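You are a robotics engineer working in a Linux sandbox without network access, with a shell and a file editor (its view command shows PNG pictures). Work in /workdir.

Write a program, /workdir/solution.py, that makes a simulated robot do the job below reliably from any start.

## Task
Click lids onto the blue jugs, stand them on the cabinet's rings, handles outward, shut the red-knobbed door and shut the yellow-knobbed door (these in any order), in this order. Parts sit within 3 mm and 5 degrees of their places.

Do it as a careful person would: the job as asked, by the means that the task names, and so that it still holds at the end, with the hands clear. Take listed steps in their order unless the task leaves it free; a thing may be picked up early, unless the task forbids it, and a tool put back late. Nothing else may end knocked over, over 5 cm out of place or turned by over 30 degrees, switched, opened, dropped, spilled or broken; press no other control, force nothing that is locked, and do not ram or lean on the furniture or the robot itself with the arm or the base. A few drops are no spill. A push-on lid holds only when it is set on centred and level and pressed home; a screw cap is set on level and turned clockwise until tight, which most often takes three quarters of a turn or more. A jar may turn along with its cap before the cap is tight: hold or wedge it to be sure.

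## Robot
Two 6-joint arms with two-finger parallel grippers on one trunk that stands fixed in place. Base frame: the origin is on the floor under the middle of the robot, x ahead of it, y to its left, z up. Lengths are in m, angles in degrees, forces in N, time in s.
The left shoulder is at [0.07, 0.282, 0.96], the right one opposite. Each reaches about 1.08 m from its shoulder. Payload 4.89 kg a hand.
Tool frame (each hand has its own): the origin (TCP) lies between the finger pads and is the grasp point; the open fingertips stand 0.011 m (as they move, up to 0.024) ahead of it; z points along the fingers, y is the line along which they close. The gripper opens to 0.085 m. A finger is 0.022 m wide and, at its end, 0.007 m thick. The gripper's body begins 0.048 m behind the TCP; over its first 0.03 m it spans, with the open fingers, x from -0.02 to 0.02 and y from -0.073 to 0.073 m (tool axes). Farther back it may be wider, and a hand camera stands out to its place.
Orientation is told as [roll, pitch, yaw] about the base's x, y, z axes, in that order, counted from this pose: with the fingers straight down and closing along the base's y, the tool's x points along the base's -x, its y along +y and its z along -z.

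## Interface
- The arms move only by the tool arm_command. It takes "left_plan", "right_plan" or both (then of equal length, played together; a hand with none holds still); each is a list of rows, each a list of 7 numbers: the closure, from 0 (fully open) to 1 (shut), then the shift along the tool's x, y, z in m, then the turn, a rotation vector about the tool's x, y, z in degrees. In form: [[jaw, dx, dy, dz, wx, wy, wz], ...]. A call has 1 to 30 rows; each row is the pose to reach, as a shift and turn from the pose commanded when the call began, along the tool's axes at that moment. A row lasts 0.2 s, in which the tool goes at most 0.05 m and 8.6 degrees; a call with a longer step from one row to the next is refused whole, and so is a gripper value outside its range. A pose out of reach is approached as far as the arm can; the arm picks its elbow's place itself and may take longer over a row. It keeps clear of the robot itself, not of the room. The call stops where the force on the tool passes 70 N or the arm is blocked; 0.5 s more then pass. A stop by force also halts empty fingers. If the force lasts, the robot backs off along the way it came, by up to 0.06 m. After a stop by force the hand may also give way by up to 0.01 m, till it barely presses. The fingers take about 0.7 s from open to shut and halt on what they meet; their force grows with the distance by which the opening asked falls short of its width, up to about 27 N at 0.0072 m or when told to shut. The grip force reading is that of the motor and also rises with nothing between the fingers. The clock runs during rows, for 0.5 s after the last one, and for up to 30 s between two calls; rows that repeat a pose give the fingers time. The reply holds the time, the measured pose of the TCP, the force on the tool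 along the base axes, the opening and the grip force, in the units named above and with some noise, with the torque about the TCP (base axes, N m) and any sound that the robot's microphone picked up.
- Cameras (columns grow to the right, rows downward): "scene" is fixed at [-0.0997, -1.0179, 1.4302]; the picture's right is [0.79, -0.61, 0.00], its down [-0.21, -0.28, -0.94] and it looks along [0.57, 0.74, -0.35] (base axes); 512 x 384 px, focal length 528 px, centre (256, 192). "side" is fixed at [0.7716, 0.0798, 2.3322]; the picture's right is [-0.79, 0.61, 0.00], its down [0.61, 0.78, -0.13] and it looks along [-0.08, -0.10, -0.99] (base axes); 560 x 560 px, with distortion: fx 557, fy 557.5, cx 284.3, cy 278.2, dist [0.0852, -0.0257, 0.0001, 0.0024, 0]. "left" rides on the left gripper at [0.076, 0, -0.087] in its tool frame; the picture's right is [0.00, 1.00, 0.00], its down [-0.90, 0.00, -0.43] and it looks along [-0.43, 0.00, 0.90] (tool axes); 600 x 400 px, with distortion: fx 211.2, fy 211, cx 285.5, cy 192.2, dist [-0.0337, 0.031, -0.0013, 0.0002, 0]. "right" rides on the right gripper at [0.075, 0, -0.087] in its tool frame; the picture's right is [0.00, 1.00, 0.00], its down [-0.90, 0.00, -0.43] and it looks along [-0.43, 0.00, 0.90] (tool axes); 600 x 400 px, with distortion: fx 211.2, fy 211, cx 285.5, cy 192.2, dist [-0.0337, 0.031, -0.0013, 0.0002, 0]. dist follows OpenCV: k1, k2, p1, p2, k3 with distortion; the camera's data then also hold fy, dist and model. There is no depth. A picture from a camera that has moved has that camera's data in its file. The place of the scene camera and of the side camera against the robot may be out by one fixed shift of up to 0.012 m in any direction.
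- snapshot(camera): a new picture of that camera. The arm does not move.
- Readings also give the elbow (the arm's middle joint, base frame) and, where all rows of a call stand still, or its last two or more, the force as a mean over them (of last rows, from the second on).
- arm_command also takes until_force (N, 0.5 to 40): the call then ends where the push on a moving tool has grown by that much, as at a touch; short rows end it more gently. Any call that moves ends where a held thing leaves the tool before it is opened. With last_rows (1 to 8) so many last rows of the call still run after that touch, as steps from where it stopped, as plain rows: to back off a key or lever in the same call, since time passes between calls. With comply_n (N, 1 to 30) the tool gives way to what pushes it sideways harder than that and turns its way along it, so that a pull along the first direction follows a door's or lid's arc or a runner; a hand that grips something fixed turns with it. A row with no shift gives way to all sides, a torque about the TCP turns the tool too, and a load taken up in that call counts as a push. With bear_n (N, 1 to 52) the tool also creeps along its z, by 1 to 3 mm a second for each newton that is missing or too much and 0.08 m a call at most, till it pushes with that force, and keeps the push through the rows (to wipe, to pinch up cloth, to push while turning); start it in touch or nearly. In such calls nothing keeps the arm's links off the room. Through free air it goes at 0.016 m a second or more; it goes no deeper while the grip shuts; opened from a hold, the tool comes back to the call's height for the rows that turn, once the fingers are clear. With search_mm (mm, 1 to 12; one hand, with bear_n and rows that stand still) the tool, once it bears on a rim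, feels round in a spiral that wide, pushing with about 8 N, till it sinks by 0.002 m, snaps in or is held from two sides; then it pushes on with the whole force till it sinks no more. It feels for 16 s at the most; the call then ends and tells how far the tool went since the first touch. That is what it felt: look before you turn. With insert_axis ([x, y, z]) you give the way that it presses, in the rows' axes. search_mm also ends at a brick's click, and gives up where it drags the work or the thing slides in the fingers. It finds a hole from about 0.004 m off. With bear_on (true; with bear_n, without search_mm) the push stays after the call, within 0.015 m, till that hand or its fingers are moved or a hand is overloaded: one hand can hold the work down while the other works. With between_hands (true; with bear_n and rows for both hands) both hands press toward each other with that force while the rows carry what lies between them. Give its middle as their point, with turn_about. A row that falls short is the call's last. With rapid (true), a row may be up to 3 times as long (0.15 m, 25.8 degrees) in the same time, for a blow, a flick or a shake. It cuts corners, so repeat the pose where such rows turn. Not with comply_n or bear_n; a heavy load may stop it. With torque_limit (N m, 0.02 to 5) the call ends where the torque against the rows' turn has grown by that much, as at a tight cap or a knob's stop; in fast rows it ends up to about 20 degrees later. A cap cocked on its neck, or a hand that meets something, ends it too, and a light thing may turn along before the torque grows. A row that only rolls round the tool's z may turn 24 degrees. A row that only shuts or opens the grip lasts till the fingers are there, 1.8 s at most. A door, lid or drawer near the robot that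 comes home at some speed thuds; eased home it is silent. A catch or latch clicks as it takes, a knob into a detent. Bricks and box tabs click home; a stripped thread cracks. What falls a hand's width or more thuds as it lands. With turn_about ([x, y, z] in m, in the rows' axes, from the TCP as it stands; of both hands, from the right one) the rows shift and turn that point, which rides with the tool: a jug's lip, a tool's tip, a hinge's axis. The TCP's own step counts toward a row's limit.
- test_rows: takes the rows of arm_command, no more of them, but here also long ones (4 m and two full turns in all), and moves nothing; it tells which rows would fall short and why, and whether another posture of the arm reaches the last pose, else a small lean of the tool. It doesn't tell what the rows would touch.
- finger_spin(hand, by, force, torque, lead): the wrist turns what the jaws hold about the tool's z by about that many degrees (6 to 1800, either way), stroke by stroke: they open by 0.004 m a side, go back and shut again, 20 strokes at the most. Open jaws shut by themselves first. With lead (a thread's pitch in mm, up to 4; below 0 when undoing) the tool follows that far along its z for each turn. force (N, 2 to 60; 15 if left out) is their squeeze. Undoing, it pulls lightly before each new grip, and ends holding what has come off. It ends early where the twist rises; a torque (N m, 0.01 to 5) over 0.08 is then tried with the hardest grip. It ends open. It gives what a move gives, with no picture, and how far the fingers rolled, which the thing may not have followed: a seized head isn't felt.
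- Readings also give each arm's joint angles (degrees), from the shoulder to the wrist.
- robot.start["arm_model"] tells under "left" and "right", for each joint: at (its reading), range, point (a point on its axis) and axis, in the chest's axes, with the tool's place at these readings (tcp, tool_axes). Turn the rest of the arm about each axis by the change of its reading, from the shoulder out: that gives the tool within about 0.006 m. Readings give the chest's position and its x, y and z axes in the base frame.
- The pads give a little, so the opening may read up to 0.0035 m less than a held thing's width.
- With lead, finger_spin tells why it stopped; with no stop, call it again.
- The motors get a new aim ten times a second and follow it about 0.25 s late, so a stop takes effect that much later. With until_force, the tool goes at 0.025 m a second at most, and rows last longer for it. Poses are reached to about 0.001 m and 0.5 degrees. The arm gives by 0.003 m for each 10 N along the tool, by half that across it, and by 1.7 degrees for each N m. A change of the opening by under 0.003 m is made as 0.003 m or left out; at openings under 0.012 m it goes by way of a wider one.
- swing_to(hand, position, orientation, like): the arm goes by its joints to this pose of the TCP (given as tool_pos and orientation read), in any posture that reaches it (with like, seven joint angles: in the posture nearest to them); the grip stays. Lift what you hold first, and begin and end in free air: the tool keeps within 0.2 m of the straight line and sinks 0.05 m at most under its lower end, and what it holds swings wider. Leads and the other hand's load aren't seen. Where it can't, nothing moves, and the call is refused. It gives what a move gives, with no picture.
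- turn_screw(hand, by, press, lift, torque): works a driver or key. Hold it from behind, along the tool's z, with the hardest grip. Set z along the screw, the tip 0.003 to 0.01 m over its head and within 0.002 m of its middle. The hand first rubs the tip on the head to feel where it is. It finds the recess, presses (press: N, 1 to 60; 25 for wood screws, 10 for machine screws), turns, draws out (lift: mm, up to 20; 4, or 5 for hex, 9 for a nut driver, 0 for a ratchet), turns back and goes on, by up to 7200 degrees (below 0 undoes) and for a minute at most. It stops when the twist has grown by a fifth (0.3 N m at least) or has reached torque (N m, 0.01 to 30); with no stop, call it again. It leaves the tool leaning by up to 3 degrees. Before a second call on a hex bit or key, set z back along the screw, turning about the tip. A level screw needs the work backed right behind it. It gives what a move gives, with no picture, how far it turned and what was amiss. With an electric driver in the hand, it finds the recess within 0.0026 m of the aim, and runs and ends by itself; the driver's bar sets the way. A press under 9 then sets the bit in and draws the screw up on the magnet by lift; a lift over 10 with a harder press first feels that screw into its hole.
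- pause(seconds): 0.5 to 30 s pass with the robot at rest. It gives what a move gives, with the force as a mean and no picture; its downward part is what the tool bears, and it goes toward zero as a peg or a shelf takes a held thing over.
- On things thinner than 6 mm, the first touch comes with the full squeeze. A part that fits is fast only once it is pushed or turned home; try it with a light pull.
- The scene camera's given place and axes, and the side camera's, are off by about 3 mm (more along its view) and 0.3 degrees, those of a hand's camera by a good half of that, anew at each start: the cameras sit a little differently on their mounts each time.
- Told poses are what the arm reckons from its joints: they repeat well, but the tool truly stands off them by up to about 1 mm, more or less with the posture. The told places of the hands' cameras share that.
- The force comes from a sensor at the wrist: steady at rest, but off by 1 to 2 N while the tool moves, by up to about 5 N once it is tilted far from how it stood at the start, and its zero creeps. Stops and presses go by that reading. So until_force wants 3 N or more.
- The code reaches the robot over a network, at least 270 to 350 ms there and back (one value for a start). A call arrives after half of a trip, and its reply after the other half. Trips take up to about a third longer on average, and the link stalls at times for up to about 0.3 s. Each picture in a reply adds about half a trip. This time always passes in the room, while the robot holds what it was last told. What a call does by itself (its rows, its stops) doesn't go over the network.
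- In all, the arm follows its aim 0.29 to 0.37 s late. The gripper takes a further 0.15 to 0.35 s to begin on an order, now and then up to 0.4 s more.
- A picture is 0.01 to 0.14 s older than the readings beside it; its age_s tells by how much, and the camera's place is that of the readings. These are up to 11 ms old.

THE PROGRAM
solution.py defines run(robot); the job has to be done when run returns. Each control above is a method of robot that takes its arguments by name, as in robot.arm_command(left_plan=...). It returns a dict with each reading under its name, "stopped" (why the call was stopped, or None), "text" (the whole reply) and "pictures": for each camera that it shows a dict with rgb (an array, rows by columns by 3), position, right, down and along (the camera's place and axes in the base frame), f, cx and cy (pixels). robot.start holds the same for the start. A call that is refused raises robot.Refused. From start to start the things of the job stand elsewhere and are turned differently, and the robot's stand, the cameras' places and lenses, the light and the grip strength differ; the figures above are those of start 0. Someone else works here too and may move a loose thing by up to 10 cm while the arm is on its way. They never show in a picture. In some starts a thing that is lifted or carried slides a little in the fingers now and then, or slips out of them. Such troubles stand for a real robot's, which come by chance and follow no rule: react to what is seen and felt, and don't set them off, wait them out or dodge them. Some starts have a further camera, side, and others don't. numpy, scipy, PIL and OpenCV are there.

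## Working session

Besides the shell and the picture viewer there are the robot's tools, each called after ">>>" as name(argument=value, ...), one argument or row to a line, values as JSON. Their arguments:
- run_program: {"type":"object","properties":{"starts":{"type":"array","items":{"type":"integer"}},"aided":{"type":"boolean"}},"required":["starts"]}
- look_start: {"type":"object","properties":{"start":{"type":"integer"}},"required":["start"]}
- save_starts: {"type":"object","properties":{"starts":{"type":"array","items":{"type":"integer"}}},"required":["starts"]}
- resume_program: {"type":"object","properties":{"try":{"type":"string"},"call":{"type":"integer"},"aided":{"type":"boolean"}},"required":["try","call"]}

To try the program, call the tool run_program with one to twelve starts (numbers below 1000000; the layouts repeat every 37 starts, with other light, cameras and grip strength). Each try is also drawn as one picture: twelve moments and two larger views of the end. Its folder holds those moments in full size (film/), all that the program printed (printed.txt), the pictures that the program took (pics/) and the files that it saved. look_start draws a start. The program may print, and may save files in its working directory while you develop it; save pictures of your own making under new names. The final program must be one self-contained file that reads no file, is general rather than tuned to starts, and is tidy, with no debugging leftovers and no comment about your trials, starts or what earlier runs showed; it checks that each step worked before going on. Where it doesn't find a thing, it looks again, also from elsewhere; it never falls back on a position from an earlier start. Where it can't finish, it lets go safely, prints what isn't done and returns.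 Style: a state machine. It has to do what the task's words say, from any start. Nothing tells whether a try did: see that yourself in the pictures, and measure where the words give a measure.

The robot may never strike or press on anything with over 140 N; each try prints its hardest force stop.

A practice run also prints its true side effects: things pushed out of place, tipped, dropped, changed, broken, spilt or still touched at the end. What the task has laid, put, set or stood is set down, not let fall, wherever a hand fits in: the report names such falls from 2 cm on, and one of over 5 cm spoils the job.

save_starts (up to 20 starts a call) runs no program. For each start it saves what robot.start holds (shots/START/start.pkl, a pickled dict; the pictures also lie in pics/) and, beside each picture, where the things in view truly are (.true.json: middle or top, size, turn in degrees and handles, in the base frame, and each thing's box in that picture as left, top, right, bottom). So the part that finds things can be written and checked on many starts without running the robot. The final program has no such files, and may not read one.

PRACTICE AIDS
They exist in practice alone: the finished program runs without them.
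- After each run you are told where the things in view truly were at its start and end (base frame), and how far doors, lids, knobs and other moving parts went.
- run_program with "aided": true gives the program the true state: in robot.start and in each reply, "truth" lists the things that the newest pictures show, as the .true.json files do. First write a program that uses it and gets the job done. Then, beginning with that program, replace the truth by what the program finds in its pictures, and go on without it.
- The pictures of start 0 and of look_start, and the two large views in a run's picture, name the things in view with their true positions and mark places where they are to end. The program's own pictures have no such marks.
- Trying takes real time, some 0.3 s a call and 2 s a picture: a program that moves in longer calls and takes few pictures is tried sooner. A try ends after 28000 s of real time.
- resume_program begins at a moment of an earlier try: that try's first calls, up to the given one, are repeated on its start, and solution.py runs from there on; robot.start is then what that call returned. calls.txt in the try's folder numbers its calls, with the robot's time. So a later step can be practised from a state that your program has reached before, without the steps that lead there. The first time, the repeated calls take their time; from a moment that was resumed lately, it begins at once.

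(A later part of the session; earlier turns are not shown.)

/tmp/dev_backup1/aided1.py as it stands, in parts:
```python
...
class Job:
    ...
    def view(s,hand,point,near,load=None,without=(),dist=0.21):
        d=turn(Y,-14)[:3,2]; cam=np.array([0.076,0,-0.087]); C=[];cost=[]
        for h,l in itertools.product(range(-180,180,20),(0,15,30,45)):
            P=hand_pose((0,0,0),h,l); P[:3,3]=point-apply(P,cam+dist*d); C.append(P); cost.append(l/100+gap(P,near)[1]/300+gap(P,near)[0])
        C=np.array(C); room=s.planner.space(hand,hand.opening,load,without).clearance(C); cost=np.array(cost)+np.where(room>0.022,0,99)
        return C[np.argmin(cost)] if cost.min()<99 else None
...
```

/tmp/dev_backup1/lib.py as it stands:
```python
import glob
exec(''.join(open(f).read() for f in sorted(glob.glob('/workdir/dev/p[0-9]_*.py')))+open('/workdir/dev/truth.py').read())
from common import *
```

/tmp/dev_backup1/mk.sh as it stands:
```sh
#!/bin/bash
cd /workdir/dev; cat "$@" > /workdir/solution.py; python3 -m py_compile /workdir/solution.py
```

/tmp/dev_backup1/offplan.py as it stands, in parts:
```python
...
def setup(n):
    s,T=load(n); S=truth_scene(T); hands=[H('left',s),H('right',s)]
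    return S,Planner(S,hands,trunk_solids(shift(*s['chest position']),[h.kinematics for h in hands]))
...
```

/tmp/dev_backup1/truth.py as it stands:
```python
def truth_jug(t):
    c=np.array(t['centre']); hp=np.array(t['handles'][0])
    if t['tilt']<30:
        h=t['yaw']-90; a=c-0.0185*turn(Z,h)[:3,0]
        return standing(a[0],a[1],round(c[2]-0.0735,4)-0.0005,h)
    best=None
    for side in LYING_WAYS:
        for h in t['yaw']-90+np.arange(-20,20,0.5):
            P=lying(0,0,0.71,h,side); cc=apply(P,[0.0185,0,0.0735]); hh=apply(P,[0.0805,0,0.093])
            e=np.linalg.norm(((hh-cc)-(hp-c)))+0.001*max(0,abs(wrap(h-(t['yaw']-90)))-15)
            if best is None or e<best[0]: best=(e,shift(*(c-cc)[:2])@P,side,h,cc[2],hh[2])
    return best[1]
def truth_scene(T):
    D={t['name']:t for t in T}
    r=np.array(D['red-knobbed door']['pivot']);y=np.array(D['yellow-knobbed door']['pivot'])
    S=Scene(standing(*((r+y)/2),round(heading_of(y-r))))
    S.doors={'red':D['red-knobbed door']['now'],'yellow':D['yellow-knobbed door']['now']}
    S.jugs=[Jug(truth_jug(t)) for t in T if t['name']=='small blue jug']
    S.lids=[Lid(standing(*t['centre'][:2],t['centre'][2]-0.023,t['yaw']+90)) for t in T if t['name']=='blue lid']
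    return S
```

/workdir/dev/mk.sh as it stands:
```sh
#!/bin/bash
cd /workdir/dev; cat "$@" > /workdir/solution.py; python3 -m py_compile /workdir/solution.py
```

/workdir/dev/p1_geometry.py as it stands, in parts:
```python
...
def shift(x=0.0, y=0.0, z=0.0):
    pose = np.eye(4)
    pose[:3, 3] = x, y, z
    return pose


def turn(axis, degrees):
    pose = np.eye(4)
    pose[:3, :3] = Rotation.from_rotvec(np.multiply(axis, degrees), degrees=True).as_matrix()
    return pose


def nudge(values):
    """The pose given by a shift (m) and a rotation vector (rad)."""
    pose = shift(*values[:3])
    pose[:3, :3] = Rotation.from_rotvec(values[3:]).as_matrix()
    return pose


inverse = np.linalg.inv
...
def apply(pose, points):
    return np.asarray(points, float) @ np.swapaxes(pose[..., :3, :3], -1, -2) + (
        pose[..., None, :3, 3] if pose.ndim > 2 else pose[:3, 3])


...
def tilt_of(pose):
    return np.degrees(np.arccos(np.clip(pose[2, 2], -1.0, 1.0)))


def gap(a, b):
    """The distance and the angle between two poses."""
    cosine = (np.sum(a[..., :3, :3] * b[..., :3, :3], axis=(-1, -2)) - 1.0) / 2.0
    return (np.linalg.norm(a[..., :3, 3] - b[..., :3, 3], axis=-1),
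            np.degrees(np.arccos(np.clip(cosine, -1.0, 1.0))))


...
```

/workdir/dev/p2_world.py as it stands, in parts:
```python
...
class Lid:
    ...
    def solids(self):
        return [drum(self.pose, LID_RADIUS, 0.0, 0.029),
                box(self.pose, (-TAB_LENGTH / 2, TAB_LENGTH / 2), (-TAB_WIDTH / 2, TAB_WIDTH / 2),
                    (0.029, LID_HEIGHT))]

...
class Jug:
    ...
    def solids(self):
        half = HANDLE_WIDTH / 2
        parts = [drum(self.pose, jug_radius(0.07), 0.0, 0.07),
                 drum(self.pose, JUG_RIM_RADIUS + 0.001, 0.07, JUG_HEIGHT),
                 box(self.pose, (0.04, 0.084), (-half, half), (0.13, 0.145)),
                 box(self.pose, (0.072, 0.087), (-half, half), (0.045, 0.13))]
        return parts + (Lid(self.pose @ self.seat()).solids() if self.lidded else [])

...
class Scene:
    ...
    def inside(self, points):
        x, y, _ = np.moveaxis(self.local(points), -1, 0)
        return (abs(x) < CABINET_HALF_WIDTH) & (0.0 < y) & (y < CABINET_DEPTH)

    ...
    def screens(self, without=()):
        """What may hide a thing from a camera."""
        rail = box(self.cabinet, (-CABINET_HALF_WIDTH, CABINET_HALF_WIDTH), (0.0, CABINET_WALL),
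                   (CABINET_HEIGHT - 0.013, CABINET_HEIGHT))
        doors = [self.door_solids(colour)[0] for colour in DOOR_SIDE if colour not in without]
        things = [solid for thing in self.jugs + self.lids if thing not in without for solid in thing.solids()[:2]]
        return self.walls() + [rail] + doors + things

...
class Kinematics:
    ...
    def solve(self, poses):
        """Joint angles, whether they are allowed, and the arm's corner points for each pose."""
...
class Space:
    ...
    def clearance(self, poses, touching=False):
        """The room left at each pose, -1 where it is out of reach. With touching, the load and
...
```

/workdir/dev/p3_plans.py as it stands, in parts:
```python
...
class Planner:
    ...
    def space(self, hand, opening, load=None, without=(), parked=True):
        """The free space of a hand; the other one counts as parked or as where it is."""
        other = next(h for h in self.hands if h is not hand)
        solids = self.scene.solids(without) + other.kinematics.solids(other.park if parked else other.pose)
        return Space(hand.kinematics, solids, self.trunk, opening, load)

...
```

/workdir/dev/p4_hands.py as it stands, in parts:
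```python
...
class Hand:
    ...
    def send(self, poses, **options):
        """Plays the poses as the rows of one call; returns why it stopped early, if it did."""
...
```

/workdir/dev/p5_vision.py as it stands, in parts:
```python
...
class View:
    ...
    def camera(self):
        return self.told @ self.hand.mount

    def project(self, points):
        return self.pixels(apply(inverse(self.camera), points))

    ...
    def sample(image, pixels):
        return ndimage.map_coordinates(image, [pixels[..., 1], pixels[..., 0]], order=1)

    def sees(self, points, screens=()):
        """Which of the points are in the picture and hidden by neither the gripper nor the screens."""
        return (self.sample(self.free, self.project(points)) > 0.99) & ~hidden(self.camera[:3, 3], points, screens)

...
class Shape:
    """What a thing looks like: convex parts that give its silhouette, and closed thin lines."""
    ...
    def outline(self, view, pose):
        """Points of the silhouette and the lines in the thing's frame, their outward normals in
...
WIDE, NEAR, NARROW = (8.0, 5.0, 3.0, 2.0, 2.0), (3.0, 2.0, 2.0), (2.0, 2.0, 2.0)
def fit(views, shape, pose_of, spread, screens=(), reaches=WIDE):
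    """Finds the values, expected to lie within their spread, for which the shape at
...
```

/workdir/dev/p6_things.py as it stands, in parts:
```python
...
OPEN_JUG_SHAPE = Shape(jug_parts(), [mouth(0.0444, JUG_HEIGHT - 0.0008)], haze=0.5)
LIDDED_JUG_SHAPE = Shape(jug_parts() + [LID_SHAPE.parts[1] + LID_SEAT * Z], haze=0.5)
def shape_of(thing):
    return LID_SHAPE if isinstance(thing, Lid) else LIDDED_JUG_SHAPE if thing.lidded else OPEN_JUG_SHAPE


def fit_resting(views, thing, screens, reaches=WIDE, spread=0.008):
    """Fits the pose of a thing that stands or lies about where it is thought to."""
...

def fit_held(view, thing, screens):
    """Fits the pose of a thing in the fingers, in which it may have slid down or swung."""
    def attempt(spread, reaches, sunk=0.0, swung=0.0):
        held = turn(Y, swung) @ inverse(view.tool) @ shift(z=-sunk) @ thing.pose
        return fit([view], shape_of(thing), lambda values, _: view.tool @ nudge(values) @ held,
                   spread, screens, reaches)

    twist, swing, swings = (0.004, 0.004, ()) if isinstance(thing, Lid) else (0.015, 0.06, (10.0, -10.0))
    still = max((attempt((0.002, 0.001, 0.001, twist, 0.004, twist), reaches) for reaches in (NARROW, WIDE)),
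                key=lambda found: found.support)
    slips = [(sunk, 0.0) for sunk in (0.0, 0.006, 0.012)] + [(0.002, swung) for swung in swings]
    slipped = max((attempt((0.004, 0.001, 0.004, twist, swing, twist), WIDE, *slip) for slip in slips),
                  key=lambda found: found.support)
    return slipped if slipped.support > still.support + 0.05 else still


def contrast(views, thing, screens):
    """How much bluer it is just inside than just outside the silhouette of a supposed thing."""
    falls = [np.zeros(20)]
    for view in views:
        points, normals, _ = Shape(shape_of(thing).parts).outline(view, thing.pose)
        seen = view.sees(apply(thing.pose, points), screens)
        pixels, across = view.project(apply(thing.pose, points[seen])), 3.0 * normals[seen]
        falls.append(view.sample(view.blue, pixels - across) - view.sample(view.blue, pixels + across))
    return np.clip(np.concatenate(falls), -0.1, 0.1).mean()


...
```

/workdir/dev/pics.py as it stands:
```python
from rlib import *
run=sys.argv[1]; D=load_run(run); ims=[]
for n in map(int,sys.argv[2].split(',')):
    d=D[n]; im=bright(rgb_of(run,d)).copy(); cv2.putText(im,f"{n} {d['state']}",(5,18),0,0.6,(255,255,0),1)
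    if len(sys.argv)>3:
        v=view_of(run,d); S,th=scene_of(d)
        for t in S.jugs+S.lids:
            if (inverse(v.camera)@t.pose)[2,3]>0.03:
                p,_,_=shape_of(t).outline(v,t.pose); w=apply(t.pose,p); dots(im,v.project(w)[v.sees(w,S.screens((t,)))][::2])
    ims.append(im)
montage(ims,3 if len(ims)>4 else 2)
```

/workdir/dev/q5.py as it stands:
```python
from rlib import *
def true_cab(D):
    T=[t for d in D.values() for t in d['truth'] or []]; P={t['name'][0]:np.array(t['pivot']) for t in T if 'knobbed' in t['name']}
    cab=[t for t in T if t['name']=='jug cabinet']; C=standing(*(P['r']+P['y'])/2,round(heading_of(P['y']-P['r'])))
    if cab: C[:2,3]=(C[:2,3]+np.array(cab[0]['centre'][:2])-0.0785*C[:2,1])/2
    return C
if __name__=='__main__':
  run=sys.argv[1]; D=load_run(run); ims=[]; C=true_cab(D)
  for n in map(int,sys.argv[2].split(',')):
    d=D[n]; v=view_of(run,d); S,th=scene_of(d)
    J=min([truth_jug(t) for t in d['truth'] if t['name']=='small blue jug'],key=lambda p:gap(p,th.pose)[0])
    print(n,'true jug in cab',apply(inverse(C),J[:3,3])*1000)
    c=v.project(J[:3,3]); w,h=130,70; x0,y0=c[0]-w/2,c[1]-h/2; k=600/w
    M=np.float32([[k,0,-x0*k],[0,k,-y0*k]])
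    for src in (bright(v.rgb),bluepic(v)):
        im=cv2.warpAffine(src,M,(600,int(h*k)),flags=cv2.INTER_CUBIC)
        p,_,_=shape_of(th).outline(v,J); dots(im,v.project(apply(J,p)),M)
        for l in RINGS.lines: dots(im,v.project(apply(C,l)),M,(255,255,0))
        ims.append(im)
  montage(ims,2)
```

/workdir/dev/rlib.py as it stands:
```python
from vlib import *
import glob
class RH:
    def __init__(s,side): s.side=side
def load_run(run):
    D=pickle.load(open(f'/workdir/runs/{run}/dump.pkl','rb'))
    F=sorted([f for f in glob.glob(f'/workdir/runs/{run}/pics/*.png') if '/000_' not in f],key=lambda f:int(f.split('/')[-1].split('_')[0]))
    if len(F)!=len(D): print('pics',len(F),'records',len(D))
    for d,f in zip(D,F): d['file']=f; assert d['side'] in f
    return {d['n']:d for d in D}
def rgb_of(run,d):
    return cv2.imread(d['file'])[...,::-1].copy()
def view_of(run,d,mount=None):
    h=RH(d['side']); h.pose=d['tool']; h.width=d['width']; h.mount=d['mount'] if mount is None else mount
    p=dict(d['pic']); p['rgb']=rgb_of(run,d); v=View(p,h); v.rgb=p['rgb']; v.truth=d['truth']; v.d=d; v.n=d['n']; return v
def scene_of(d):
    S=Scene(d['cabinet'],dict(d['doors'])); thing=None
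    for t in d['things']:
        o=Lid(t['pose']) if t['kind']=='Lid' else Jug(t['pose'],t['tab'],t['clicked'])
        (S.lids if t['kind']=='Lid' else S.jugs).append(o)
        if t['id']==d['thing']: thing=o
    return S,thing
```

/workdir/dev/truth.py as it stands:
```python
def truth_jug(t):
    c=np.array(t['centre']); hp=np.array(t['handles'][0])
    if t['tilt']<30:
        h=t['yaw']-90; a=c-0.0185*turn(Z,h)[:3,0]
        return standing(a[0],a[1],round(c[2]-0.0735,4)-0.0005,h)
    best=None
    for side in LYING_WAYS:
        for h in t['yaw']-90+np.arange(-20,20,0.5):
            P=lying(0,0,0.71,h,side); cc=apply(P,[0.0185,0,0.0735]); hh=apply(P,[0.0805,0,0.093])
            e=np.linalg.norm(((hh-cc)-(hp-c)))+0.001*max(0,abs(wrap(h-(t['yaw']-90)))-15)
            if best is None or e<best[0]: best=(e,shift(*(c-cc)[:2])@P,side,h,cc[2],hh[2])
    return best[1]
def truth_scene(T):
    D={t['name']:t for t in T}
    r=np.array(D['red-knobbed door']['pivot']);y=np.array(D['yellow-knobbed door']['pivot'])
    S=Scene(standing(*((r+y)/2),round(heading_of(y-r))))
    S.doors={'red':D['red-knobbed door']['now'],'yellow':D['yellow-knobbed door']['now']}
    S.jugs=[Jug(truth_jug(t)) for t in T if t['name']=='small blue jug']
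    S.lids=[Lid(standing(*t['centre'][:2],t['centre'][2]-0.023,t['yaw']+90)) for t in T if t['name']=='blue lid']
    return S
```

```bash
cd /workdir/dev; sed -i 's/0\.0185/0.0178/g' truth.py devlog.py
cat > q11.py <<'EOF'
# held jug fits vs truth
from rlib import *
import multiprocessing as mp
np.set_printoptions(precision=1, suppress=True, linewidth=200)
R=['012_start2','012_start13','013_start0','013_start3','013_start16','013_start32','013_start35']
def fh(view, thing, screens, margin, sp):
    def attempt(spread, reaches, sunk=0.0, swung=0.0):
        held = turn(Y, swung) @ inverse(view.tool) @ shift(z=-sunk) @ thing.pose
        return fit([view], shape_of(thing), lambda values, _: view.tool @ nudge(values) @ held, spread, screens, reaches)
    twist, swing, swings = (0.015, 0.06, (10.0, -10.0))
    still = max((attempt((sp, 0.001, sp/2, twist, 0.004, twist), reaches) for reaches in (NARROW, WIDE)), key=lambda found: found.support)
    slips = [(sunk, 0.0) for sunk in (0.0, 0.006, 0.012)] + [(0.002, swung) for swung in swings]
    slipped = max((attempt((0.004, 0.001, 0.004, twist, swing, twist), WIDE, *slip) for slip in slips), key=lambda found: found.support)
    return (slipped,1,slipped.support-still.support) if slipped.support > still.support + margin else (still,0,slipped.support-still.support)
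def job(cfg):
    haze,margin,sp=cfg; LIDDED_JUG_SHAPE.haze=OPEN_JUG_SHAPE.haze=haze; E=[]; txt=[]
    for run in R:
        D=load_run(run)
        for n,d in D.items():
            if not d['truth'] or d['thing'] is None or d['load']!=d['thing']: continue
            S,th=scene_of(d)
            if isinstance(th,Lid): continue
            v=view_of(run,d); C=[t for t in d['truth'] if t['name']=='small blue jug']
            if not C: continue
            t=min(C,key=lambda t:np.linalg.norm(t['centre']-th.middle))
            if d['state']=='take': H=inverse(v.tool)@th.pose
            th.pose=v.tool@H; f,sl,dm=fh(v,th,S.screens((th,)),margin,sp); H=inverse(v.tool)@f.pose
            e=(apply(f.pose,[0.0178,0,0.0735])-t['centre'])*1000; e2=(apply(f.pose,[0.0805,0,0.093])-t['handles'][0])*1000
            E.append([np.linalg.norm(e),np.linalg.norm(e2),abs(tilt_of(f.pose)-t['tilt']),f.support,sl])
            if sl or E[-1][0]>4 or E[-1][2]>2: txt.append(f"   {run} {n} {d['kind']} slip{sl} {dm:.2f} sup {f.support:.2f} moved {gap(f.pose,th.pose)[0]*1000:.1f} {gap(f.pose,th.pose)[1]:.1f}deg err {e} tilt {t['tilt']}/{tilt_of(f.pose):.0f}")
    E=np.array(E); return cfg,E,txt
if __name__=='__main__':
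    for cfg,E,txt in mp.Pool(2).map(job,eval(sys.argv[1])):
        print(cfg,len(E),'mean',E.mean(0).round(2).tolist(),'max',E.max(0),'minsup',E[:,3].min().round(2)); print('\n'.join(txt))
EOF
time OMP_NUM_THREADS=1 python3 q11.py "[(0.5,0.05,0.002),(1.2,0.05,0.002)]"
```

```text
(0.5, 0.05, 0.002) 144 mean [2.03, 2.47, 0.5, 0.75, 0.13] max [9.2 9.5 2.7 0.9 1. ] minsup 0.5
   012_start2 214 shelve slip1 0.07 sup 0.71 moved 3.5 1.4deg err [-1.5 -0.7  0.7] tilt 1/2
   012_start2 246 shelve slip1 0.15 sup 0.73 moved 9.2 3.6deg err [-1.2  0.1  1. ] tilt 5/4
   012_start13 256 shelve slip1 0.07 sup 0.61 moved 5.3 0.3deg err [ 3.6  0.7 -2.2] tilt 0/0
   012_start13 258 shelve slip0 0.01 sup 0.56 moved 0.5 0.5deg err [ 2.6  2.7 -2.5] tilt 0/0
   012_start13 263 shelve slip0 0.02 sup 0.83 moved 0.7 0.3deg err [ 2.9  2.4 -2.2] tilt 1/0
   012_start13 269 shelve slip0 0.02 sup 0.83 moved 0.7 0.1deg err [ 2.5  2.9 -2.8] tilt 0/0
   013_start0 178 handle slip1 0.05 sup 0.79 moved 0.5 2.5deg err [ 1.8 -0.7  0.4] tilt 0/2
   013_start0 205 shelve slip1 0.05 sup 0.71 moved 7.9 1.7deg err [ 3.4  3.5 -4.3] tilt 1/1
   013_start0 210 shelve slip0 0.02 sup 0.80 moved 0.5 0.1deg err [ 3.8  3.7 -4.1] tilt 3/0
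   013_start0 215 shelve slip1 0.07 sup 0.83 moved 5.8 1.7deg err [ 4.2  3.6 -5.5] tilt 1/1
   013_start0 219 shelve slip0 0.04 sup 0.76 moved 3.8 0.1deg err [ 4.1  3.5 -3.3] tilt 0/0
   013_start0 274 shelve slip1 0.06 sup 0.86 moved 2.0 1.8deg err [1.3 0.6 0.2] tilt 1/2
   013_start3 161 flat slip0 0.02 sup 0.50 moved 0.7 0.3deg err [-0.3 -0.3 -0.9] tilt 3/1
   013_start3 353 shelve slip1 0.06 sup 0.73 moved 5.7 0.7deg err [ 2.6  2.9 -2.6] tilt 1/1
   013_start3 358 shelve slip0 0.00 sup 0.83 moved 0.4 0.2deg err [ 2.7  2.6 -3. ] tilt 1/0
   013_start3 364 shelve slip1 0.06 sup 0.81 moved 4.1 1.3deg err [ 3.7  3.8 -2.9] tilt 0/1
   013_start3 369 shelve slip1 0.06 sup 0.80 moved 4.2 1.7deg err [ 4.5  3.6 -3.6] tilt 1/1
   013_start3 393 shelve slip1 0.21 sup 0.70 moved 13.6 5.4deg err [-0.4 -0.2 -0.4] tilt 6/6
   013_start16 225 shelve slip1 0.06 sup 0.84 moved 6.7 0.9deg err [ 3.5  0.5 -2.8] tilt 1/1
   013_start16 229 shelve slip1 0.09 sup 0.87 moved 4.4 1.4deg err [ 4.1  0.7 -2.3] tilt 0/1
   013_start16 233 shelve slip1 0.08 sup 0.87 moved 4.9 1.8deg err [ 5.   0.5 -3.5] tilt 0/2
   013_start16 332 tab slip1 0.06 sup 0.89 moved 2.5 1.3deg err [-0.   0.5 -1.2] tilt 0/1
   013_start32 172 rim slip1 0.19 sup 0.59 moved 7.0 2.3deg err [ 1.6 -0.4  0.2] tilt 83/83
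   013_start32 381 shelve slip1 0.06 sup 0.87 moved 9.3 1.7deg err [ 5.8 -0.  -4.4] tilt 0/2
   013_start32 387 shelve slip0 0.03 sup 0.87 moved 2.0 0.2deg err [ 6.6 -0.  -4.5] tilt 1/0
   013_start32 392 shelve slip1 0.09 sup 0.90 moved 4.5 1.5deg err [ 7.8  0.1 -4.9] tilt 0/1
   013_start32 500 shelve slip1 0.06 sup 0.82 moved 8.2 3.6deg err [-3.4  0.6  4.3] tilt 1/3
   013_start32 506 shelve slip0 -0.01 sup 0.82 moved 0.6 0.3deg err [-2.9  0.1  3.2] tilt 2/1
(1.2, 0.05, 0.002) 144 mean [2.0, 2.47, 0.5, 0.75, 0.12] max [10.5 10.9  2.6  0.9  1. ] minsup 0.5
   012_start2 218 shelve slip1 0.06 sup 0.75 moved 2.4 1.6deg err [-0.   0.7  0.5] tilt 1/1
   012_start2 246 shelve slip1 0.15 sup 0.72 moved 9.1 3.6deg err [-1.1  0.2  1. ] tilt 5/4
   012_start13 256 shelve slip1 0.08 sup 0.61 moved 6.3 1.1deg err [ 3.3  0.8 -2.5] tilt 0/1
   012_start13 258 shelve slip0 0.02 sup 0.58 moved 0.7 0.1deg err [ 2.7  2.5 -2.9] tilt 0/1
   012_start13 263 shelve slip1 0.10 sup 0.88 moved 2.1 2.5deg err [ 4.   3.5 -2. ] tilt 1/2
   012_start13 269 shelve slip0 0.00 sup 0.88 moved 1.0 0.1deg err [ 3.9  4.2 -2.8] tilt 0/1
   012_start13 315 shelve slip1 0.05 sup 0.65 moved 5.4 0.6deg err [ 2.1  2.6 -2.4] tilt 0/0
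   012_start13 320 shelve slip0 0.01 sup 0.89 moved 0.5 0.2deg err [ 2.9  2.8 -2.6] tilt 1/0
   012_start13 325 shelve slip0 0.03 sup 0.89 moved 0.4 0.2deg err [ 3.   3.1 -2. ] tilt 1/0
   013_start0 205 shelve slip1 0.05 sup 0.71 moved 8.3 1.6deg err [ 3.6  3.7 -4.4] tilt 1/1
   013_start0 210 shelve slip0 0.03 sup 0.80 moved 0.5 0.1deg err [ 4.   3.9 -4.1] tilt 3/0
   013_start0 215 shelve slip1 0.08 sup 0.85 moved 6.2 1.5deg err [ 4.9  4.3 -5.6] tilt 1/1
   013_start0 219 shelve slip1 0.05 sup 0.81 moved 6.0 1.4deg err [ 6.5  6.  -5.7] tilt 0/1
   013_start0 274 shelve slip1 0.06 sup 0.86 moved 1.6 1.7deg err [1.3 0.7 0.2] tilt 1/2
   013_start3 161 flat slip0 0.02 sup 0.50 moved 0.7 0.3deg err [-0.3 -0.3 -0.9] tilt 3/1
   013_start3 393 shelve slip1 0.22 sup 0.71 moved 13.3 5.2deg err [-0.4 -0.5 -0.5] tilt 6/5
   013_start16 229 shelve slip1 0.08 sup 0.86 moved 11.9 3.0deg err [ 3.9  0.7 -2.6] tilt 0/2
   013_start16 233 shelve slip1 0.06 sup 0.87 moved 4.7 1.2deg err [ 5.4  0.5 -3.6] tilt 0/2
   013_start16 332 tab slip1 0.06 sup 0.89 moved 2.6 1.3deg err [-0.   0.5 -1.2] tilt 0/1
   013_start32 172 rim slip1 0.27 sup 0.60 moved 8.0 2.2deg err [0.4 0.7 0.9] tilt 83/83
   013_start32 381 shelve slip1 0.07 sup 0.88 moved 10.0 1.5deg err [ 6.4 -0.  -4.5] tilt 0/2
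   013_start32 387 shelve slip0 0.04 sup 0.88 moved 2.1 0.2deg err [ 7.3 -0.  -4.7] tilt 1/0
   013_start32 392 shelve slip1 0.09 sup 0.91 moved 4.8 1.4deg err [ 8.9  0.1 -5.1] tilt 0/1
   013_start32 506 shelve slip1 0.05 sup 0.82 moved 7.9 3.3deg err [-3.7  0.   3.2] tilt 2/0
real	0m44.352s
user	1m26.702s
sys	0m0.251s
```

```bash
cd /workdir/dev; python3 - <<'EOF'
s=open('q11.py').read()
a=s.index("def fh("); b=s.index("def job(")
s=s[:a]+'''def fh(view, thing, screens, margin, sp):
    def attempt(reaches, slide, swing, sunk=0.0, swung=0.0):
        held = turn(Y, swung) @ inverse(view.tool) @ thing.pose
        return fit([view], shape_of(thing), lambda values, _: shift(z=values[6] - sunk) @ view.tool @ nudge(values[:6]) @ held,
                   (sp, 0.001, sp, twist, swing, twist, slide), screens, reaches)
    twist, swing, swings = (0.015, 0.06, (10.0, -10.0))
    still = max((attempt(reaches, 0.0005, 0.004) for reaches in (NARROW, WIDE)), key=lambda found: found.support)
    slips = [(sunk, 0.0) for sunk in (0.0, 0.006, 0.012)] + [(0.002, swung) for swung in swings]
    slipped = max((attempt(WIDE, 0.004, swing, *slip) for slip in slips), key=lambda found: found.support)
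    return (slipped,1,slipped.support-still.support) if slipped.support > still.support + margin else (still,0,slipped.support-still.support)
'''+s[b:]
open('q11.py','w').write(s)
EOF
time OMP_NUM_THREADS=1 python3 q11.py "[(0.5,0.08,0.0007),(0.8,0.1,0.001)]"
```

```text
(0.5, 0.08, 0.0007) 144 mean [1.35, 1.86, 0.43, 0.74, 0.03] max [3.2 7.3 1.8 0.9 1. ] minsup 0.51
   012_start2 246 shelve slip1 0.26 sup 0.73 moved 9.2 3.6deg err [-1.3  0.1  1. ] tilt 5/4
   013_start0 219 shelve slip1 0.14 sup 0.80 moved 6.4 2.6deg err [ 0.3 -0.3  0.5] tilt 0/0
   013_start3 161 flat slip1 0.08 sup 0.58 moved 5.0 3.1deg err [-1.6 -1.4  1.4] tilt 3/3
   013_start3 393 shelve slip1 0.26 sup 0.72 moved 13.4 5.3deg err [-0.4 -0.5 -0.4] tilt 6/5
   013_start32 172 rim slip1 0.17 sup 0.55 moved 6.3 2.3deg err [ 2.2 -1.1 -0.2] tilt 83/83
(0.8, 0.1, 0.001) 144 mean [1.4, 1.92, 0.44, 0.74, 0.03] max [3.7 7.4 2.4 0.9 1. ] minsup 0.5
   012_start2 246 shelve slip1 0.27 sup 0.73 moved 9.1 3.5deg err [-1.2  0.1  1. ] tilt 5/4
   013_start0 219 shelve slip1 0.16 sup 0.80 moved 7.2 3.0deg err [-0.1 -0.7  0.5] tilt 0/0
   013_start3 161 flat slip0 0.10 sup 0.50 moved 1.3 0.3deg err [-0.3 -0.6 -1.9] tilt 3/1
   013_start3 393 shelve slip1 0.23 sup 0.71 moved 13.4 5.2deg err [-0.4 -0.6 -0.4] tilt 6/5
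   013_start16 233 shelve slip1 0.15 sup 0.79 moved 7.8 3.3deg err [-0.5  0.5  0. ] tilt 0/1
   013_start32 172 rim slip1 0.19 sup 0.56 moved 6.3 2.3deg err [ 2.2 -1.  -0.2] tilt 83/83
real	0m48.389s
user	1m32.597s
sys	0m0.207s
```

```bash
cd /workdir/dev; python3 - <<'EOF'
s=open('p6_things.py').read()
a=s.index("def fit_held("); b=s.index("def contrast(")
s=s[:a]+'''def fit_held(view, thing, screens):
    """Fits the pose of a thing in the fingers, in which it may have slid down or swung."""
    twist, swing, swings = (0.004, 0.004, ()) if isinstance(thing, Lid) else (0.015, 0.06, (10.0, -10.0))

    def attempt(reaches, slide, swing, sunk=0.0, swung=0.0):
        held = turn(Y, swung) @ inverse(view.tool) @ thing.pose
        return fit([view], shape_of(thing),
                   lambda values, _: shift(z=values[6] - sunk) @ view.tool @ nudge(values[:6]) @ held,
                   (0.0007, 0.001, 0.0007, twist, swing, twist, slide), screens, reaches)

    slips = [(sunk, 0.0) for sunk in (0.0, 0.006, 0.012)] + [(0.002, swung) for swung in swings]
    still = max((attempt(reaches, 0.0005, 0.004) for reaches in (NARROW, WIDE)), key=lambda found: found.support)
    slipped = max((attempt(WIDE, 0.004, swing, *slip) for slip in slips), key=lambda found: found.support)
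    return slipped if slipped.support > still.support + 0.08 else still


'''+s[b:]
open('p6_things.py','w').write(s)
EOF
python3 q7.py | tail -3
cat > q12.py <<'EOF'
# neighbour check statistics
from rlib import *
import offplan, multiprocessing as mp
def job(run):
    D=load_run(run); _,P=offplan.setup(int(run.split('start')[1])%37); out=[]; last={}
    for n,d in D.items():
        last[d['side']]=d['tool']
        if not d['truth'] or d['cabinet'] is None: continue
        v=view_of(run,d); S,th=scene_of(d); o=P.hands[d['side']=='left']; arms=o.kinematics.solids(o.park)
        for t in S.jugs+S.lids:
            dist=np.linalg.norm(t.middle-v.camera[:3,3])
            if t is th or dist>0.5: continue
            scr=S.screens((t,))+arms; f=fit_resting([v],t,scr,NEAR)
            if f.count<=50: continue
            p,nm,_=Shape(shape_of(t).parts).outline(v,t.pose); w=apply(t.pose,p); seen=v.sees(w,scr)
            inner=v.sample(v.blue,v.project(w[seen])-3*nm[seen])
            C=[u for u in d['truth'] if u['name']==('blue lid' if isinstance(t,Lid) else 'small blue jug')]
            c=apply(t.pose,[0,0,0.023] if isinstance(t,Lid) else [0.0178,0,0.0735]); e=min([np.linalg.norm(c-u['centre']) for u in C]+[1])
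            out.append((f.support,run,n,d['state'],type(t).__name__,f.count,round(dist,2),round(e*1000),np.percentile(inner,[10,25,50]).round(2).tolist() if seen.any() else None,bool(S.inside(t.middle))))
    return out
if __name__=='__main__':
    A=sorted(sum(mp.Pool(2).map(job,sys.argv[1:]),[]),key=lambda a:a[0]); print(len(A))
    for a in A:
        if a[0]<0.36: print('%.2f'%a[0],*a[1:])
EOF
OMP_NUM_THREADS=1 python3 q12.py 012_start2 012_start13 013_start0 013_start3 013_start16 013_start32 013_start35 | cut -c1-130 | head -50
```

```text
(True, 'carry', True) 21 mean [ 0.02  0.04  0.06  0.67 -0.01] sd [0.64 0.64 0.83 0.07 0.52] minsup 0.49
(True, 'seat_lid', True) 66 mean [0.12 0.02 0.14 0.68 0.02] sd [0.62 0.67 0.95 0.08 0.47] minsup 0.46
(True, 'take', True) 23 mean [ 0.49  0.25 -0.16  0.77  0.11] sd [0.47 0.47 0.99 0.05 0.15] minsup 0.70
475
0.08 013_start32 314 approach Jug 69 0.17 3 [-0.24, -0.21, -0.2] False
0.10 013_start16 47 survey Jug 119 0.41 209 [-0.23, -0.22, -0.2] False
0.12 013_start35 74 approach Jug 84 0.27 198 [-0.3, -0.23, -0.18] False
0.19 013_start32 558 shelve Jug 55 0.29 5 [0.19, 0.21, 0.41] True
0.24 013_start3 473 shelve Jug 62 0.3 5 [0.18, 0.22, 0.37] True
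0.24 013_start32 427 shelve Jug 333 0.22 7 [0.04, 0.09, 0.19] True
0.25 013_start3 457 approach Jug 137 0.33 5 [0.09, 0.12, 0.15] True
0.32 013_start0 326 shelve Jug 358 0.22 5 [0.08, 0.18, 0.21] True
0.33 013_start0 369 take Jug 374 0.21 2 [0.13, 0.15, 0.22] True
0.33 013_start0 380 shelve Jug 387 0.22 2 [0.13, 0.15, 0.21] True
0.34 013_start0 263 take Jug 338 0.22 5 [-0.0, 0.09, 0.17] True
0.35 013_start32 422 shelve Jug 319 0.22 7 [0.04, 0.09, 0.19] True
0.36 012_start2 264 inspect Jug 237 0.36 4 [-0.0, 0.12, 0.15] True
```

```bash
cd /workdir/dev; head -32 ../runs/013_start16/log.txt | grep -v door\  | cut -c1-150; python3 pics.py 013_start32 314 o; cp t.png t1.png; python3 - <<'EOF'
from rlib import *
D=load_run('013_start16'); print([(n,d['side'][0]) for n,d in D.items() if n<80])
EOF
```

```text
 find_cabinet #0 t=0 real=0 
 survey #8 t=18 real=11 
  stock from 14 views; doors {'red': 111.50943863321602, 'yellow': 111.30111238038957} cabinet [788.1 -65.2 722.4] -90.0 [([0.787, 0.118, 0.722], 112.
     Jug [317.   27.5   0. ]  None False err [-1.1  1.1 -0.1] [-0.4  0.9  0.4] dyaw 0 tilt 0/0
     Jug [-437.3   51.3    0. ]  None False err [-0.8  0.1 -0.1] [-0.6 -0.4  0.4] dyaw 0 tilt 0/0
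     Jug [-471.4  -30.2   22.8]  None False err [-1.5  1.  -0.2] [-1.8  0.1  1.5] dyaw 2 tilt 86/86
     Jug [-206.2   -8.    36.2]  None False err [-116.7 -167.9  -41.8] [-99.5 -48.9 -88. ] dyaw 73 tilt 0/87
     Lid [ 125.4 -116.8    0. ]    err [-0.7 -0.6  0.4]  dyaw 1 tilt 0/0
     Lid [   0.1 -116.9    0. ]    err [-0.7 -0.3  0.4]  dyaw -1 tilt 0/0
     Lid [-262.2  120.     0. ]    err [-1.   0.   0.4]  dyaw 2 tilt 0/0
TROUBLE survey a jug nearby has left its place
 recover #47 t=113 real=92 
 survey #50 t=123 real=97 
  stock from 8 views; doors {'red': 110.28574803775057, 'yellow': 109.84966684754093} cabinet [788.1 -65.2 722.4] -90.0 [([0.787, 0.118, 0.722], 112.0
     Jug [317.3  27.1   0. ] kept None False err [-1.4  0.8 -0.1] [-0.8  0.7  0.4] dyaw 0 tilt 0/0
     Jug [-437.5   51.5    0. ] kept None False err [-0.6  0.2 -0.1] [-0.4 -0.2  0.4] dyaw 0 tilt 0/0
     Jug [-471.5  -30.6   23.2] kept None False err [-1.5  1.1 -0.3] [-1.4  0.4  0.6] dyaw 1 tilt 86/86
     Lid [ 125.2 -117.     0. ] kept   err [-0.8 -0.5  0.4]  dyaw 1 tilt 0/0
     Lid [  -0.  -117.1    0. ] kept   err [-1.  -0.2  0.4]  dyaw -1 tilt 0/0
     Lid [-262.1  120.1    0. ] kept   err [-0.8 -0.   0.4]  dyaw 2 tilt 0/0
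 choose #67 t=157 real=130 
APPROACH #67 t=157 real=131 right Lid tab 0>0 (-0.00,-0.12)>(0.32,0.03)  c10.8
    locate #71 Lid n1 sup 0.98/0.98 cnt 96 moved [-0.4 -0.1  0. ] 0.0deg err [-1.4 -0.3  0.4]  dyaw -1 tilt 0/0
    locate #73 Lid n2 sup 0.88/0.88 cnt 110 moved [0.3 0.3 0. ] 0.0deg err [-1.1 -0.   0.4]  dyaw -1 tilt 0/0
 take #74 t=182 real=144 
    locate #76 Lid n1 sup 0.77/0.77 cnt 119 moved [0.5 0.6 0. ] 0.0deg err [-0.6  0.6  0.4]  dyaw -1 tilt 0/0
[(4, 'l'), (8, 'r'), (11, 'l'), (13, 'l'), (16, 'l'), (18, 'l'), (20, 'l'), (22, 'l'), (24, 'l'), (27, 'r'), (30, 'r'), (33, 'r'), (35, 'r'), (37, 'r'), (39, 'r'), (41, 'r'), (45, 'l'), (47, 'l'), (52, 'l'), (54, 'l'), (56, 'l'), (58, 'l'), (61, 'r'), (63, 'r'), (65, 'r'), (67, 'r'), (71, 'r'), (73, 'r'), (76, 'r'), (79, 'r')]
```

View /workdir/dev/t1.png

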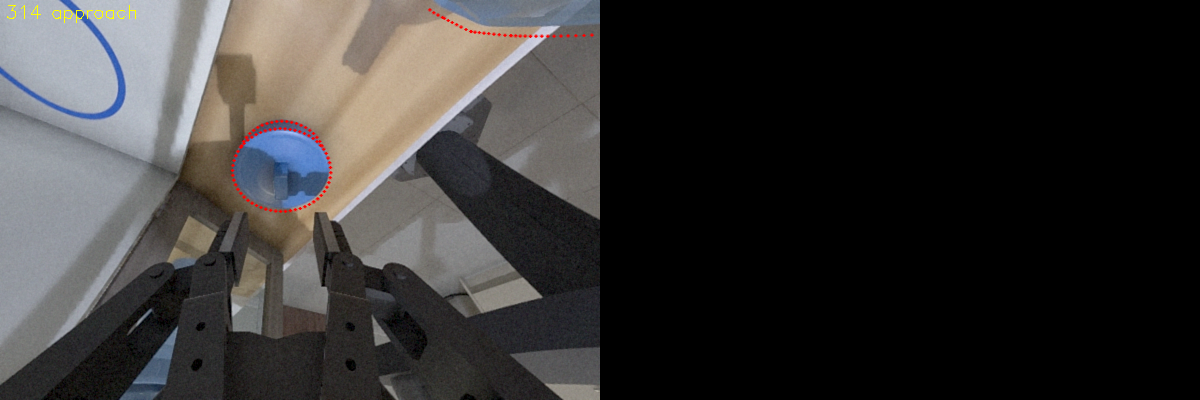

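```bash
cd /workdir/dev; awk '/APPROACH #281/,/survey/' ../runs/013_start0/log.txt | grep -v "locate\|held" | cut -c1-150; grep -n "APPROACH" ../runs/013_start0/log.txt | tail -4 | cut -c1-120; sed -n 326,345p ../runs/013_start0/calls.txt | tr '\n' ';'; python3 - <<'EOF'
from rlib import *
import offplan
np.set_printoptions(precision=3, suppress=True, linewidth=200)
D=load_run('013_start0'); _,P=offplan.setup(0); h=P.hands[0]
for n,d in D.items():
    if 300<n<390 and d['side']=='left' and d['state']=='shelve':
        S,th=scene_of(d); P.scene=S
        for pose in (d['tool'],shift(z=-0.02)@d['tool']@shift(z=-0.06)):
            a,al,c=h.kinematics.solve(pose[None]); print(n,pose[:3,3],a[0].round(0),P.space(h,0.042,without=(th,)).clearance(pose[None]),c[0][3:].round(3).tolist())
EOF
```

```text
APPROACH #281 t=655 real=629 right Jug tab 0>0 (0.37,-0.12)>(0.11,-0.09)  c4.1
 take #289 t=672 real=637 
 carry #294 t=680 real=642 
 set_down #298 t=691 real=652 
      #302 r stop='touch' F=[0.4 0.1 1. ] w=0.0120 []
    feel left 6.8
    lowered to -0.3
 choose #305 t=704 real=661 
APPROACH #305 t=704 real=661 left Jug shelve 65>65 (0.12,-0.08)>(0.11,0.09)  c2.3
 take #314 t=729 real=671 
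 carry #319 t=737 real=676 
 shelve #321 t=739 real=678 
    ring seen off [ 0.2 -1.3 -0.1]
      #328 l stop='touch' F=[ 0.4 -0.7  0.5] w=0.0232 []
    feel left 7.0
    lowered to 0.5
TROUBLE shelve the left arm fell short of a pose
 recover #332 t=763 real=694 
    feel left 49.2
TROUBLE recover the left arm fell short of a pose
 recover #336 t=770 real=696 
    feel left 48.8
 survey #339 t=778 real=700 
143:APPROACH #254 t=598 real=592 right Jug shelve 65>65 (-0.11,0.10)>(-0.11,0.10)  c2.9
160:APPROACH #281 t=655 real=629 right Jug tab 0>0 (0.37,-0.12)>(0.11,-0.09)  c4.1
174:APPROACH #305 t=704 real=661 left Jug shelve 65>65 (0.12,-0.08)>(0.11,0.09)  c2.3
202:APPROACH #359 t=818 real=731 right Jug shelve 65>65 (0.11,0.10)>(0.11,0.09)  c2.8
326 752.1 s snapshot;327 754.1 s arm_command;328 757.7 s arm_command;329 759.2 s arm_command;330 760.8 s arm_command;331 762.0 s arm_command;332 763.1 s arm_command;333 764.4 s arm_command;334 767.1 s arm_command;335 768.3 s arm_command;336 769.5 s arm_command;337 770.6 s arm_command;338 776.0 s arm_command;339 777.7 s arm_command;340 780.0 s arm_command;341 785.4 s arm_command;342 785.9 s snapshot;343 789.2 s arm_command;344 789.6 s snapshot;345 792.4 s arm_command;326 [0.84  0.02  0.885] [ 32.  67.  51. 142. 153.  64.] [0.004] [[0.688, 0.037, 0.945], [0.594, -0.078, 0.937], [0.702, -0.146, 0.994]]
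326 [ 0.802 -0.019  0.89 ] [ 36.  64.  53. 135. 154.  71.] [0.029] [[0.658, -0.0, 0.962], [0.556, -0.108, 0.956], [0.663, -0.187, 0.997]]
```

```bash
cd /workdir/dev; cat > exp6.py <<'EOF'

np.set_printoptions(precision=3, suppress=True, linewidth=200)
def run(robot):
    R = dict(robot.start)
    class H(Hand):
        def __init__(s): s.robot, s.side, s.readings = robot, 'left', R; s.load = None; s.opening = 0.042
    h = H(); R.update(robot.pause(seconds=0.5)); h.aim = h.pose; A = h.aim
    print(A[:3, 3], R['left_joint angles'], R['right_tool_pos'])
    def test(poses):
        steps = inverse(A) @ np.array(poses); turns = Rotation.from_matrix(steps[:, :3, :3]).as_rotvec(degrees=True)
        rep = robot.test_rows(left_plan=np.c_[np.full(len(steps), 0.5), steps[:, :3, 3], turns].tolist())
        print({k: v for k, v in rep.items() if k not in ('pictures', 'truth')})
    test([A @ shift(z=-0.01 * k) for k in range(1, 7)])
    test([shift(z=0.02) @ A, shift(-0.1, -0.1, 0.02) @ A])
    test([shift(z=0.002) @ A])
    h.send([A @ shift(z=-0.01 * k) for k in range(1, 7)]); print(R['text'])
EOF
./mk.sh p[1-6]_*.py exp6.py
```

```text
(no output)
```

>>> resume_program(
  try="013_start0",
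  call=329,
)

```text
start 0: the program ran to its end; ended at 764 s after 5 calls; force stops 0; side effects: none; picture: runs/015_start0/film.png
truly, at the start (base frame, m): small blue jug middle [0.615, 0.367, 0.796], turned -101.0 degrees; small blue jug middle [0.433, 0.279, 0.796], turned -65.0 degrees; small blue jug middle [1.103, -0.334, 0.744], turned 49.0 degrees; blue lid middle [0.574, 0.093, 0.745], turned -75.0 degrees; blue lid middle [0.663, 0.005, 0.745], turned -35.0 degrees; blue lid middle [0.751, -0.083, 0.745], turned 5.0 degrees; red-knobbed door middle [0.526, 0.186, 0.851], turned to 112.0 degrees (shut 0.0, open 120.0); yellow-knobbed door middle [0.843, -0.131, 0.851], turned to 112.0 degrees (shut 0.0, open 120.0); jug cabinet middle [0.8, 0.143, 0.849], turned -45.0 degrees
truly, at the end (base frame, m): small blue jug middle [0.796, 0.138, 0.806], turned -46.0 degrees; small blue jug middle [0.719, 0.221, 0.806], turned -46.0 degrees; small blue jug middle [0.88, 0.064, 0.806], turned -45.0 degrees; blue lid middle [0.732, 0.233, 0.883], turned -51.0 degrees; blue lid middle [0.809, 0.151, 0.883], turned -14.0 degrees; blue lid middle [0.892, 0.076, 0.883], turned -50.0 degrees; red-knobbed door middle [0.526, 0.186, 0.851], turned to 112.0 degrees (shut 0.0, open 120.0); yellow-knobbed door middle [0.843, -0.131, 0.851], turned to 112.0 degrees (shut 0.0, open 120.0); jug cabinet middle [0.8, 0.143, 0.849], turned -45.0 degrees; pine board middle [0.739, 0.081, 0.722], turned -45.0 degrees; bottle cap middle [1.018, 0.325, 0.918], turned -45.0 degrees; cordial bottle middle [1.018, 0.325, 0.816], turned -45.0 degrees; teal gift box right back ear middle [0.865, 0.014, 0.453], turned to 0.0 degrees (shut 90.0, open 0.0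); teal gift box right outer wall middle [0.806, -0.046, 0.453], turned to 0.0 degrees (shut 90.0, open 0.0); teal gift box right wall top middle [0.825, -0.066, 0.453], turned to 0.0 degrees (shut 90.0, open 0.0); teal gift box right inner wall middle [0.844, -0.084, 0.453], turned to 0.0 degrees (shut 90.0, open 0.0)
truly, parts that move: red-knobbed door turns from 0 (shut) to 120 (open) degrees: 112 at the start, 112 to 112 on the way, 112 at the end; yellow-knobbed door turns from 0 (shut) to 120 (open) degrees: 112 at the start, 112 to 112 on the way, 112 at the end; left glass door turns from 0 (shut) to 95 (open) degrees: 0 at the start, 0 to 0 on the way, 0 at the end; teal gift box left front ear turns from 90 (shut) to 0 (open) degrees: 0 at the start, 0 to 0 on the way, 0 at the end; teal gift box left outer wall turns from 90 (shut) to 0 (open) degrees: 0 at the start, 0 to 0 on the way, 0 at the end; teal gift box left wall top turns from 90 (shut) to 0 (open) degrees: 0 at the start, 0 to 0 on the way, 0 at the end; teal gift box left inner wall turns from 90 (shut) to 0 (open) degrees: 0 at the start, 0 to 0 on the way, 0 at the end; teal gift box front wall turns from 90 (shut) to 0 (open) degrees: 0 at the start, 0 to 0 on the way, 0 at the end
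[0.839 0.022 0.865] [32.4, 68.1, 0.0, 51.8, 144.5, 153.0, 63.2] [0.4203, -0.5591, 1.2001]
{'stopped': None, 'text': "left hand would fall short: row 3, 4, 5, 6 (row 3: the arm would meet the robot's body; short by 0.011 m and 0.0 degrees; no clear posture reaches the last pose from here; it does with the tool turned by [-4.0, -5.0, -14.0] degrees about the base axes)", 'left hand would fall short': "row 3, 4, 5, 6 (row 3: the arm would meet the robot's body; short by 0.011 m and 0.0 degrees; no clear posture reaches the last pose from here; it does with the tool turned by [-4.0, -5.0, -14.0] degrees about the base axes)"}
{'stopped': None, 'text': "left hand would fall short: row 2 (row 2: the arm would meet the robot's body; short by 0.125 m and 0.0 degrees; no clear posture reaches the last pose from here; it does with the tool turned by [-4.0, -5.0, -14.0] degrees about the base axes)", 'left hand would fall short': "row 2 (row 2: the arm would meet the robot's body; short by 0.125 m and 0.0 degrees; no clear posture reaches the last pose from here; it does with the tool turned by [-4.0, -5.0, -14.0] degrees about the base axes)"}
{'stopped': None, 'text': 'every row is in reach', 'every row is in reach': ''}
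time: 763.4
left_tool_pos: [0.8271, 0.0095, 0.8727]
left_orientation: [-1.0, -65.6, 46.6]
left_ft_force: [0.6, -0.2, -0.5]
left_ft_torque: [0.08, 0.04, 0.09]
left_gripper_width: 0.042
left_grip_force: 0.1
left_joint angles: [33.6, 66.9, 0.0, 52.6, 141.9, 153.4, 65.6]
left_elbow: [0.3823, 0.198, 1.1269]
left hand out of reach, approached as far as the arm can: row 3 (row 3: the arm would meet the robot's body; short by 0.011 m and 0.0 degrees)
right_tool_pos: [0.4203, -0.5591, 1.2001]
right_orientation: [0.2, 0.1, -15.0]
right_ft_force: [0.3, 0.6, 0.2]
right_ft_torque: [-0.07, 0.06, 0.01]
right_gripper_width: 0.04
right_grip_force: 0.0
right_joint angles: [-41.5, -16.7, 0.0, 95.6, 78.8, 89.9, -26.5]
right_elbow: [-0.027, -0.334, 1.367]
left joints allow a turn about the tool's z of: [0.0, 0.0]
chest position: [0.0001, 0.0003, 0.96]
chest axes: [[1.0, 0.0, 0.0], [0.0, 1.0, 0.0], [0.0, 0.0, 1.0]]
```

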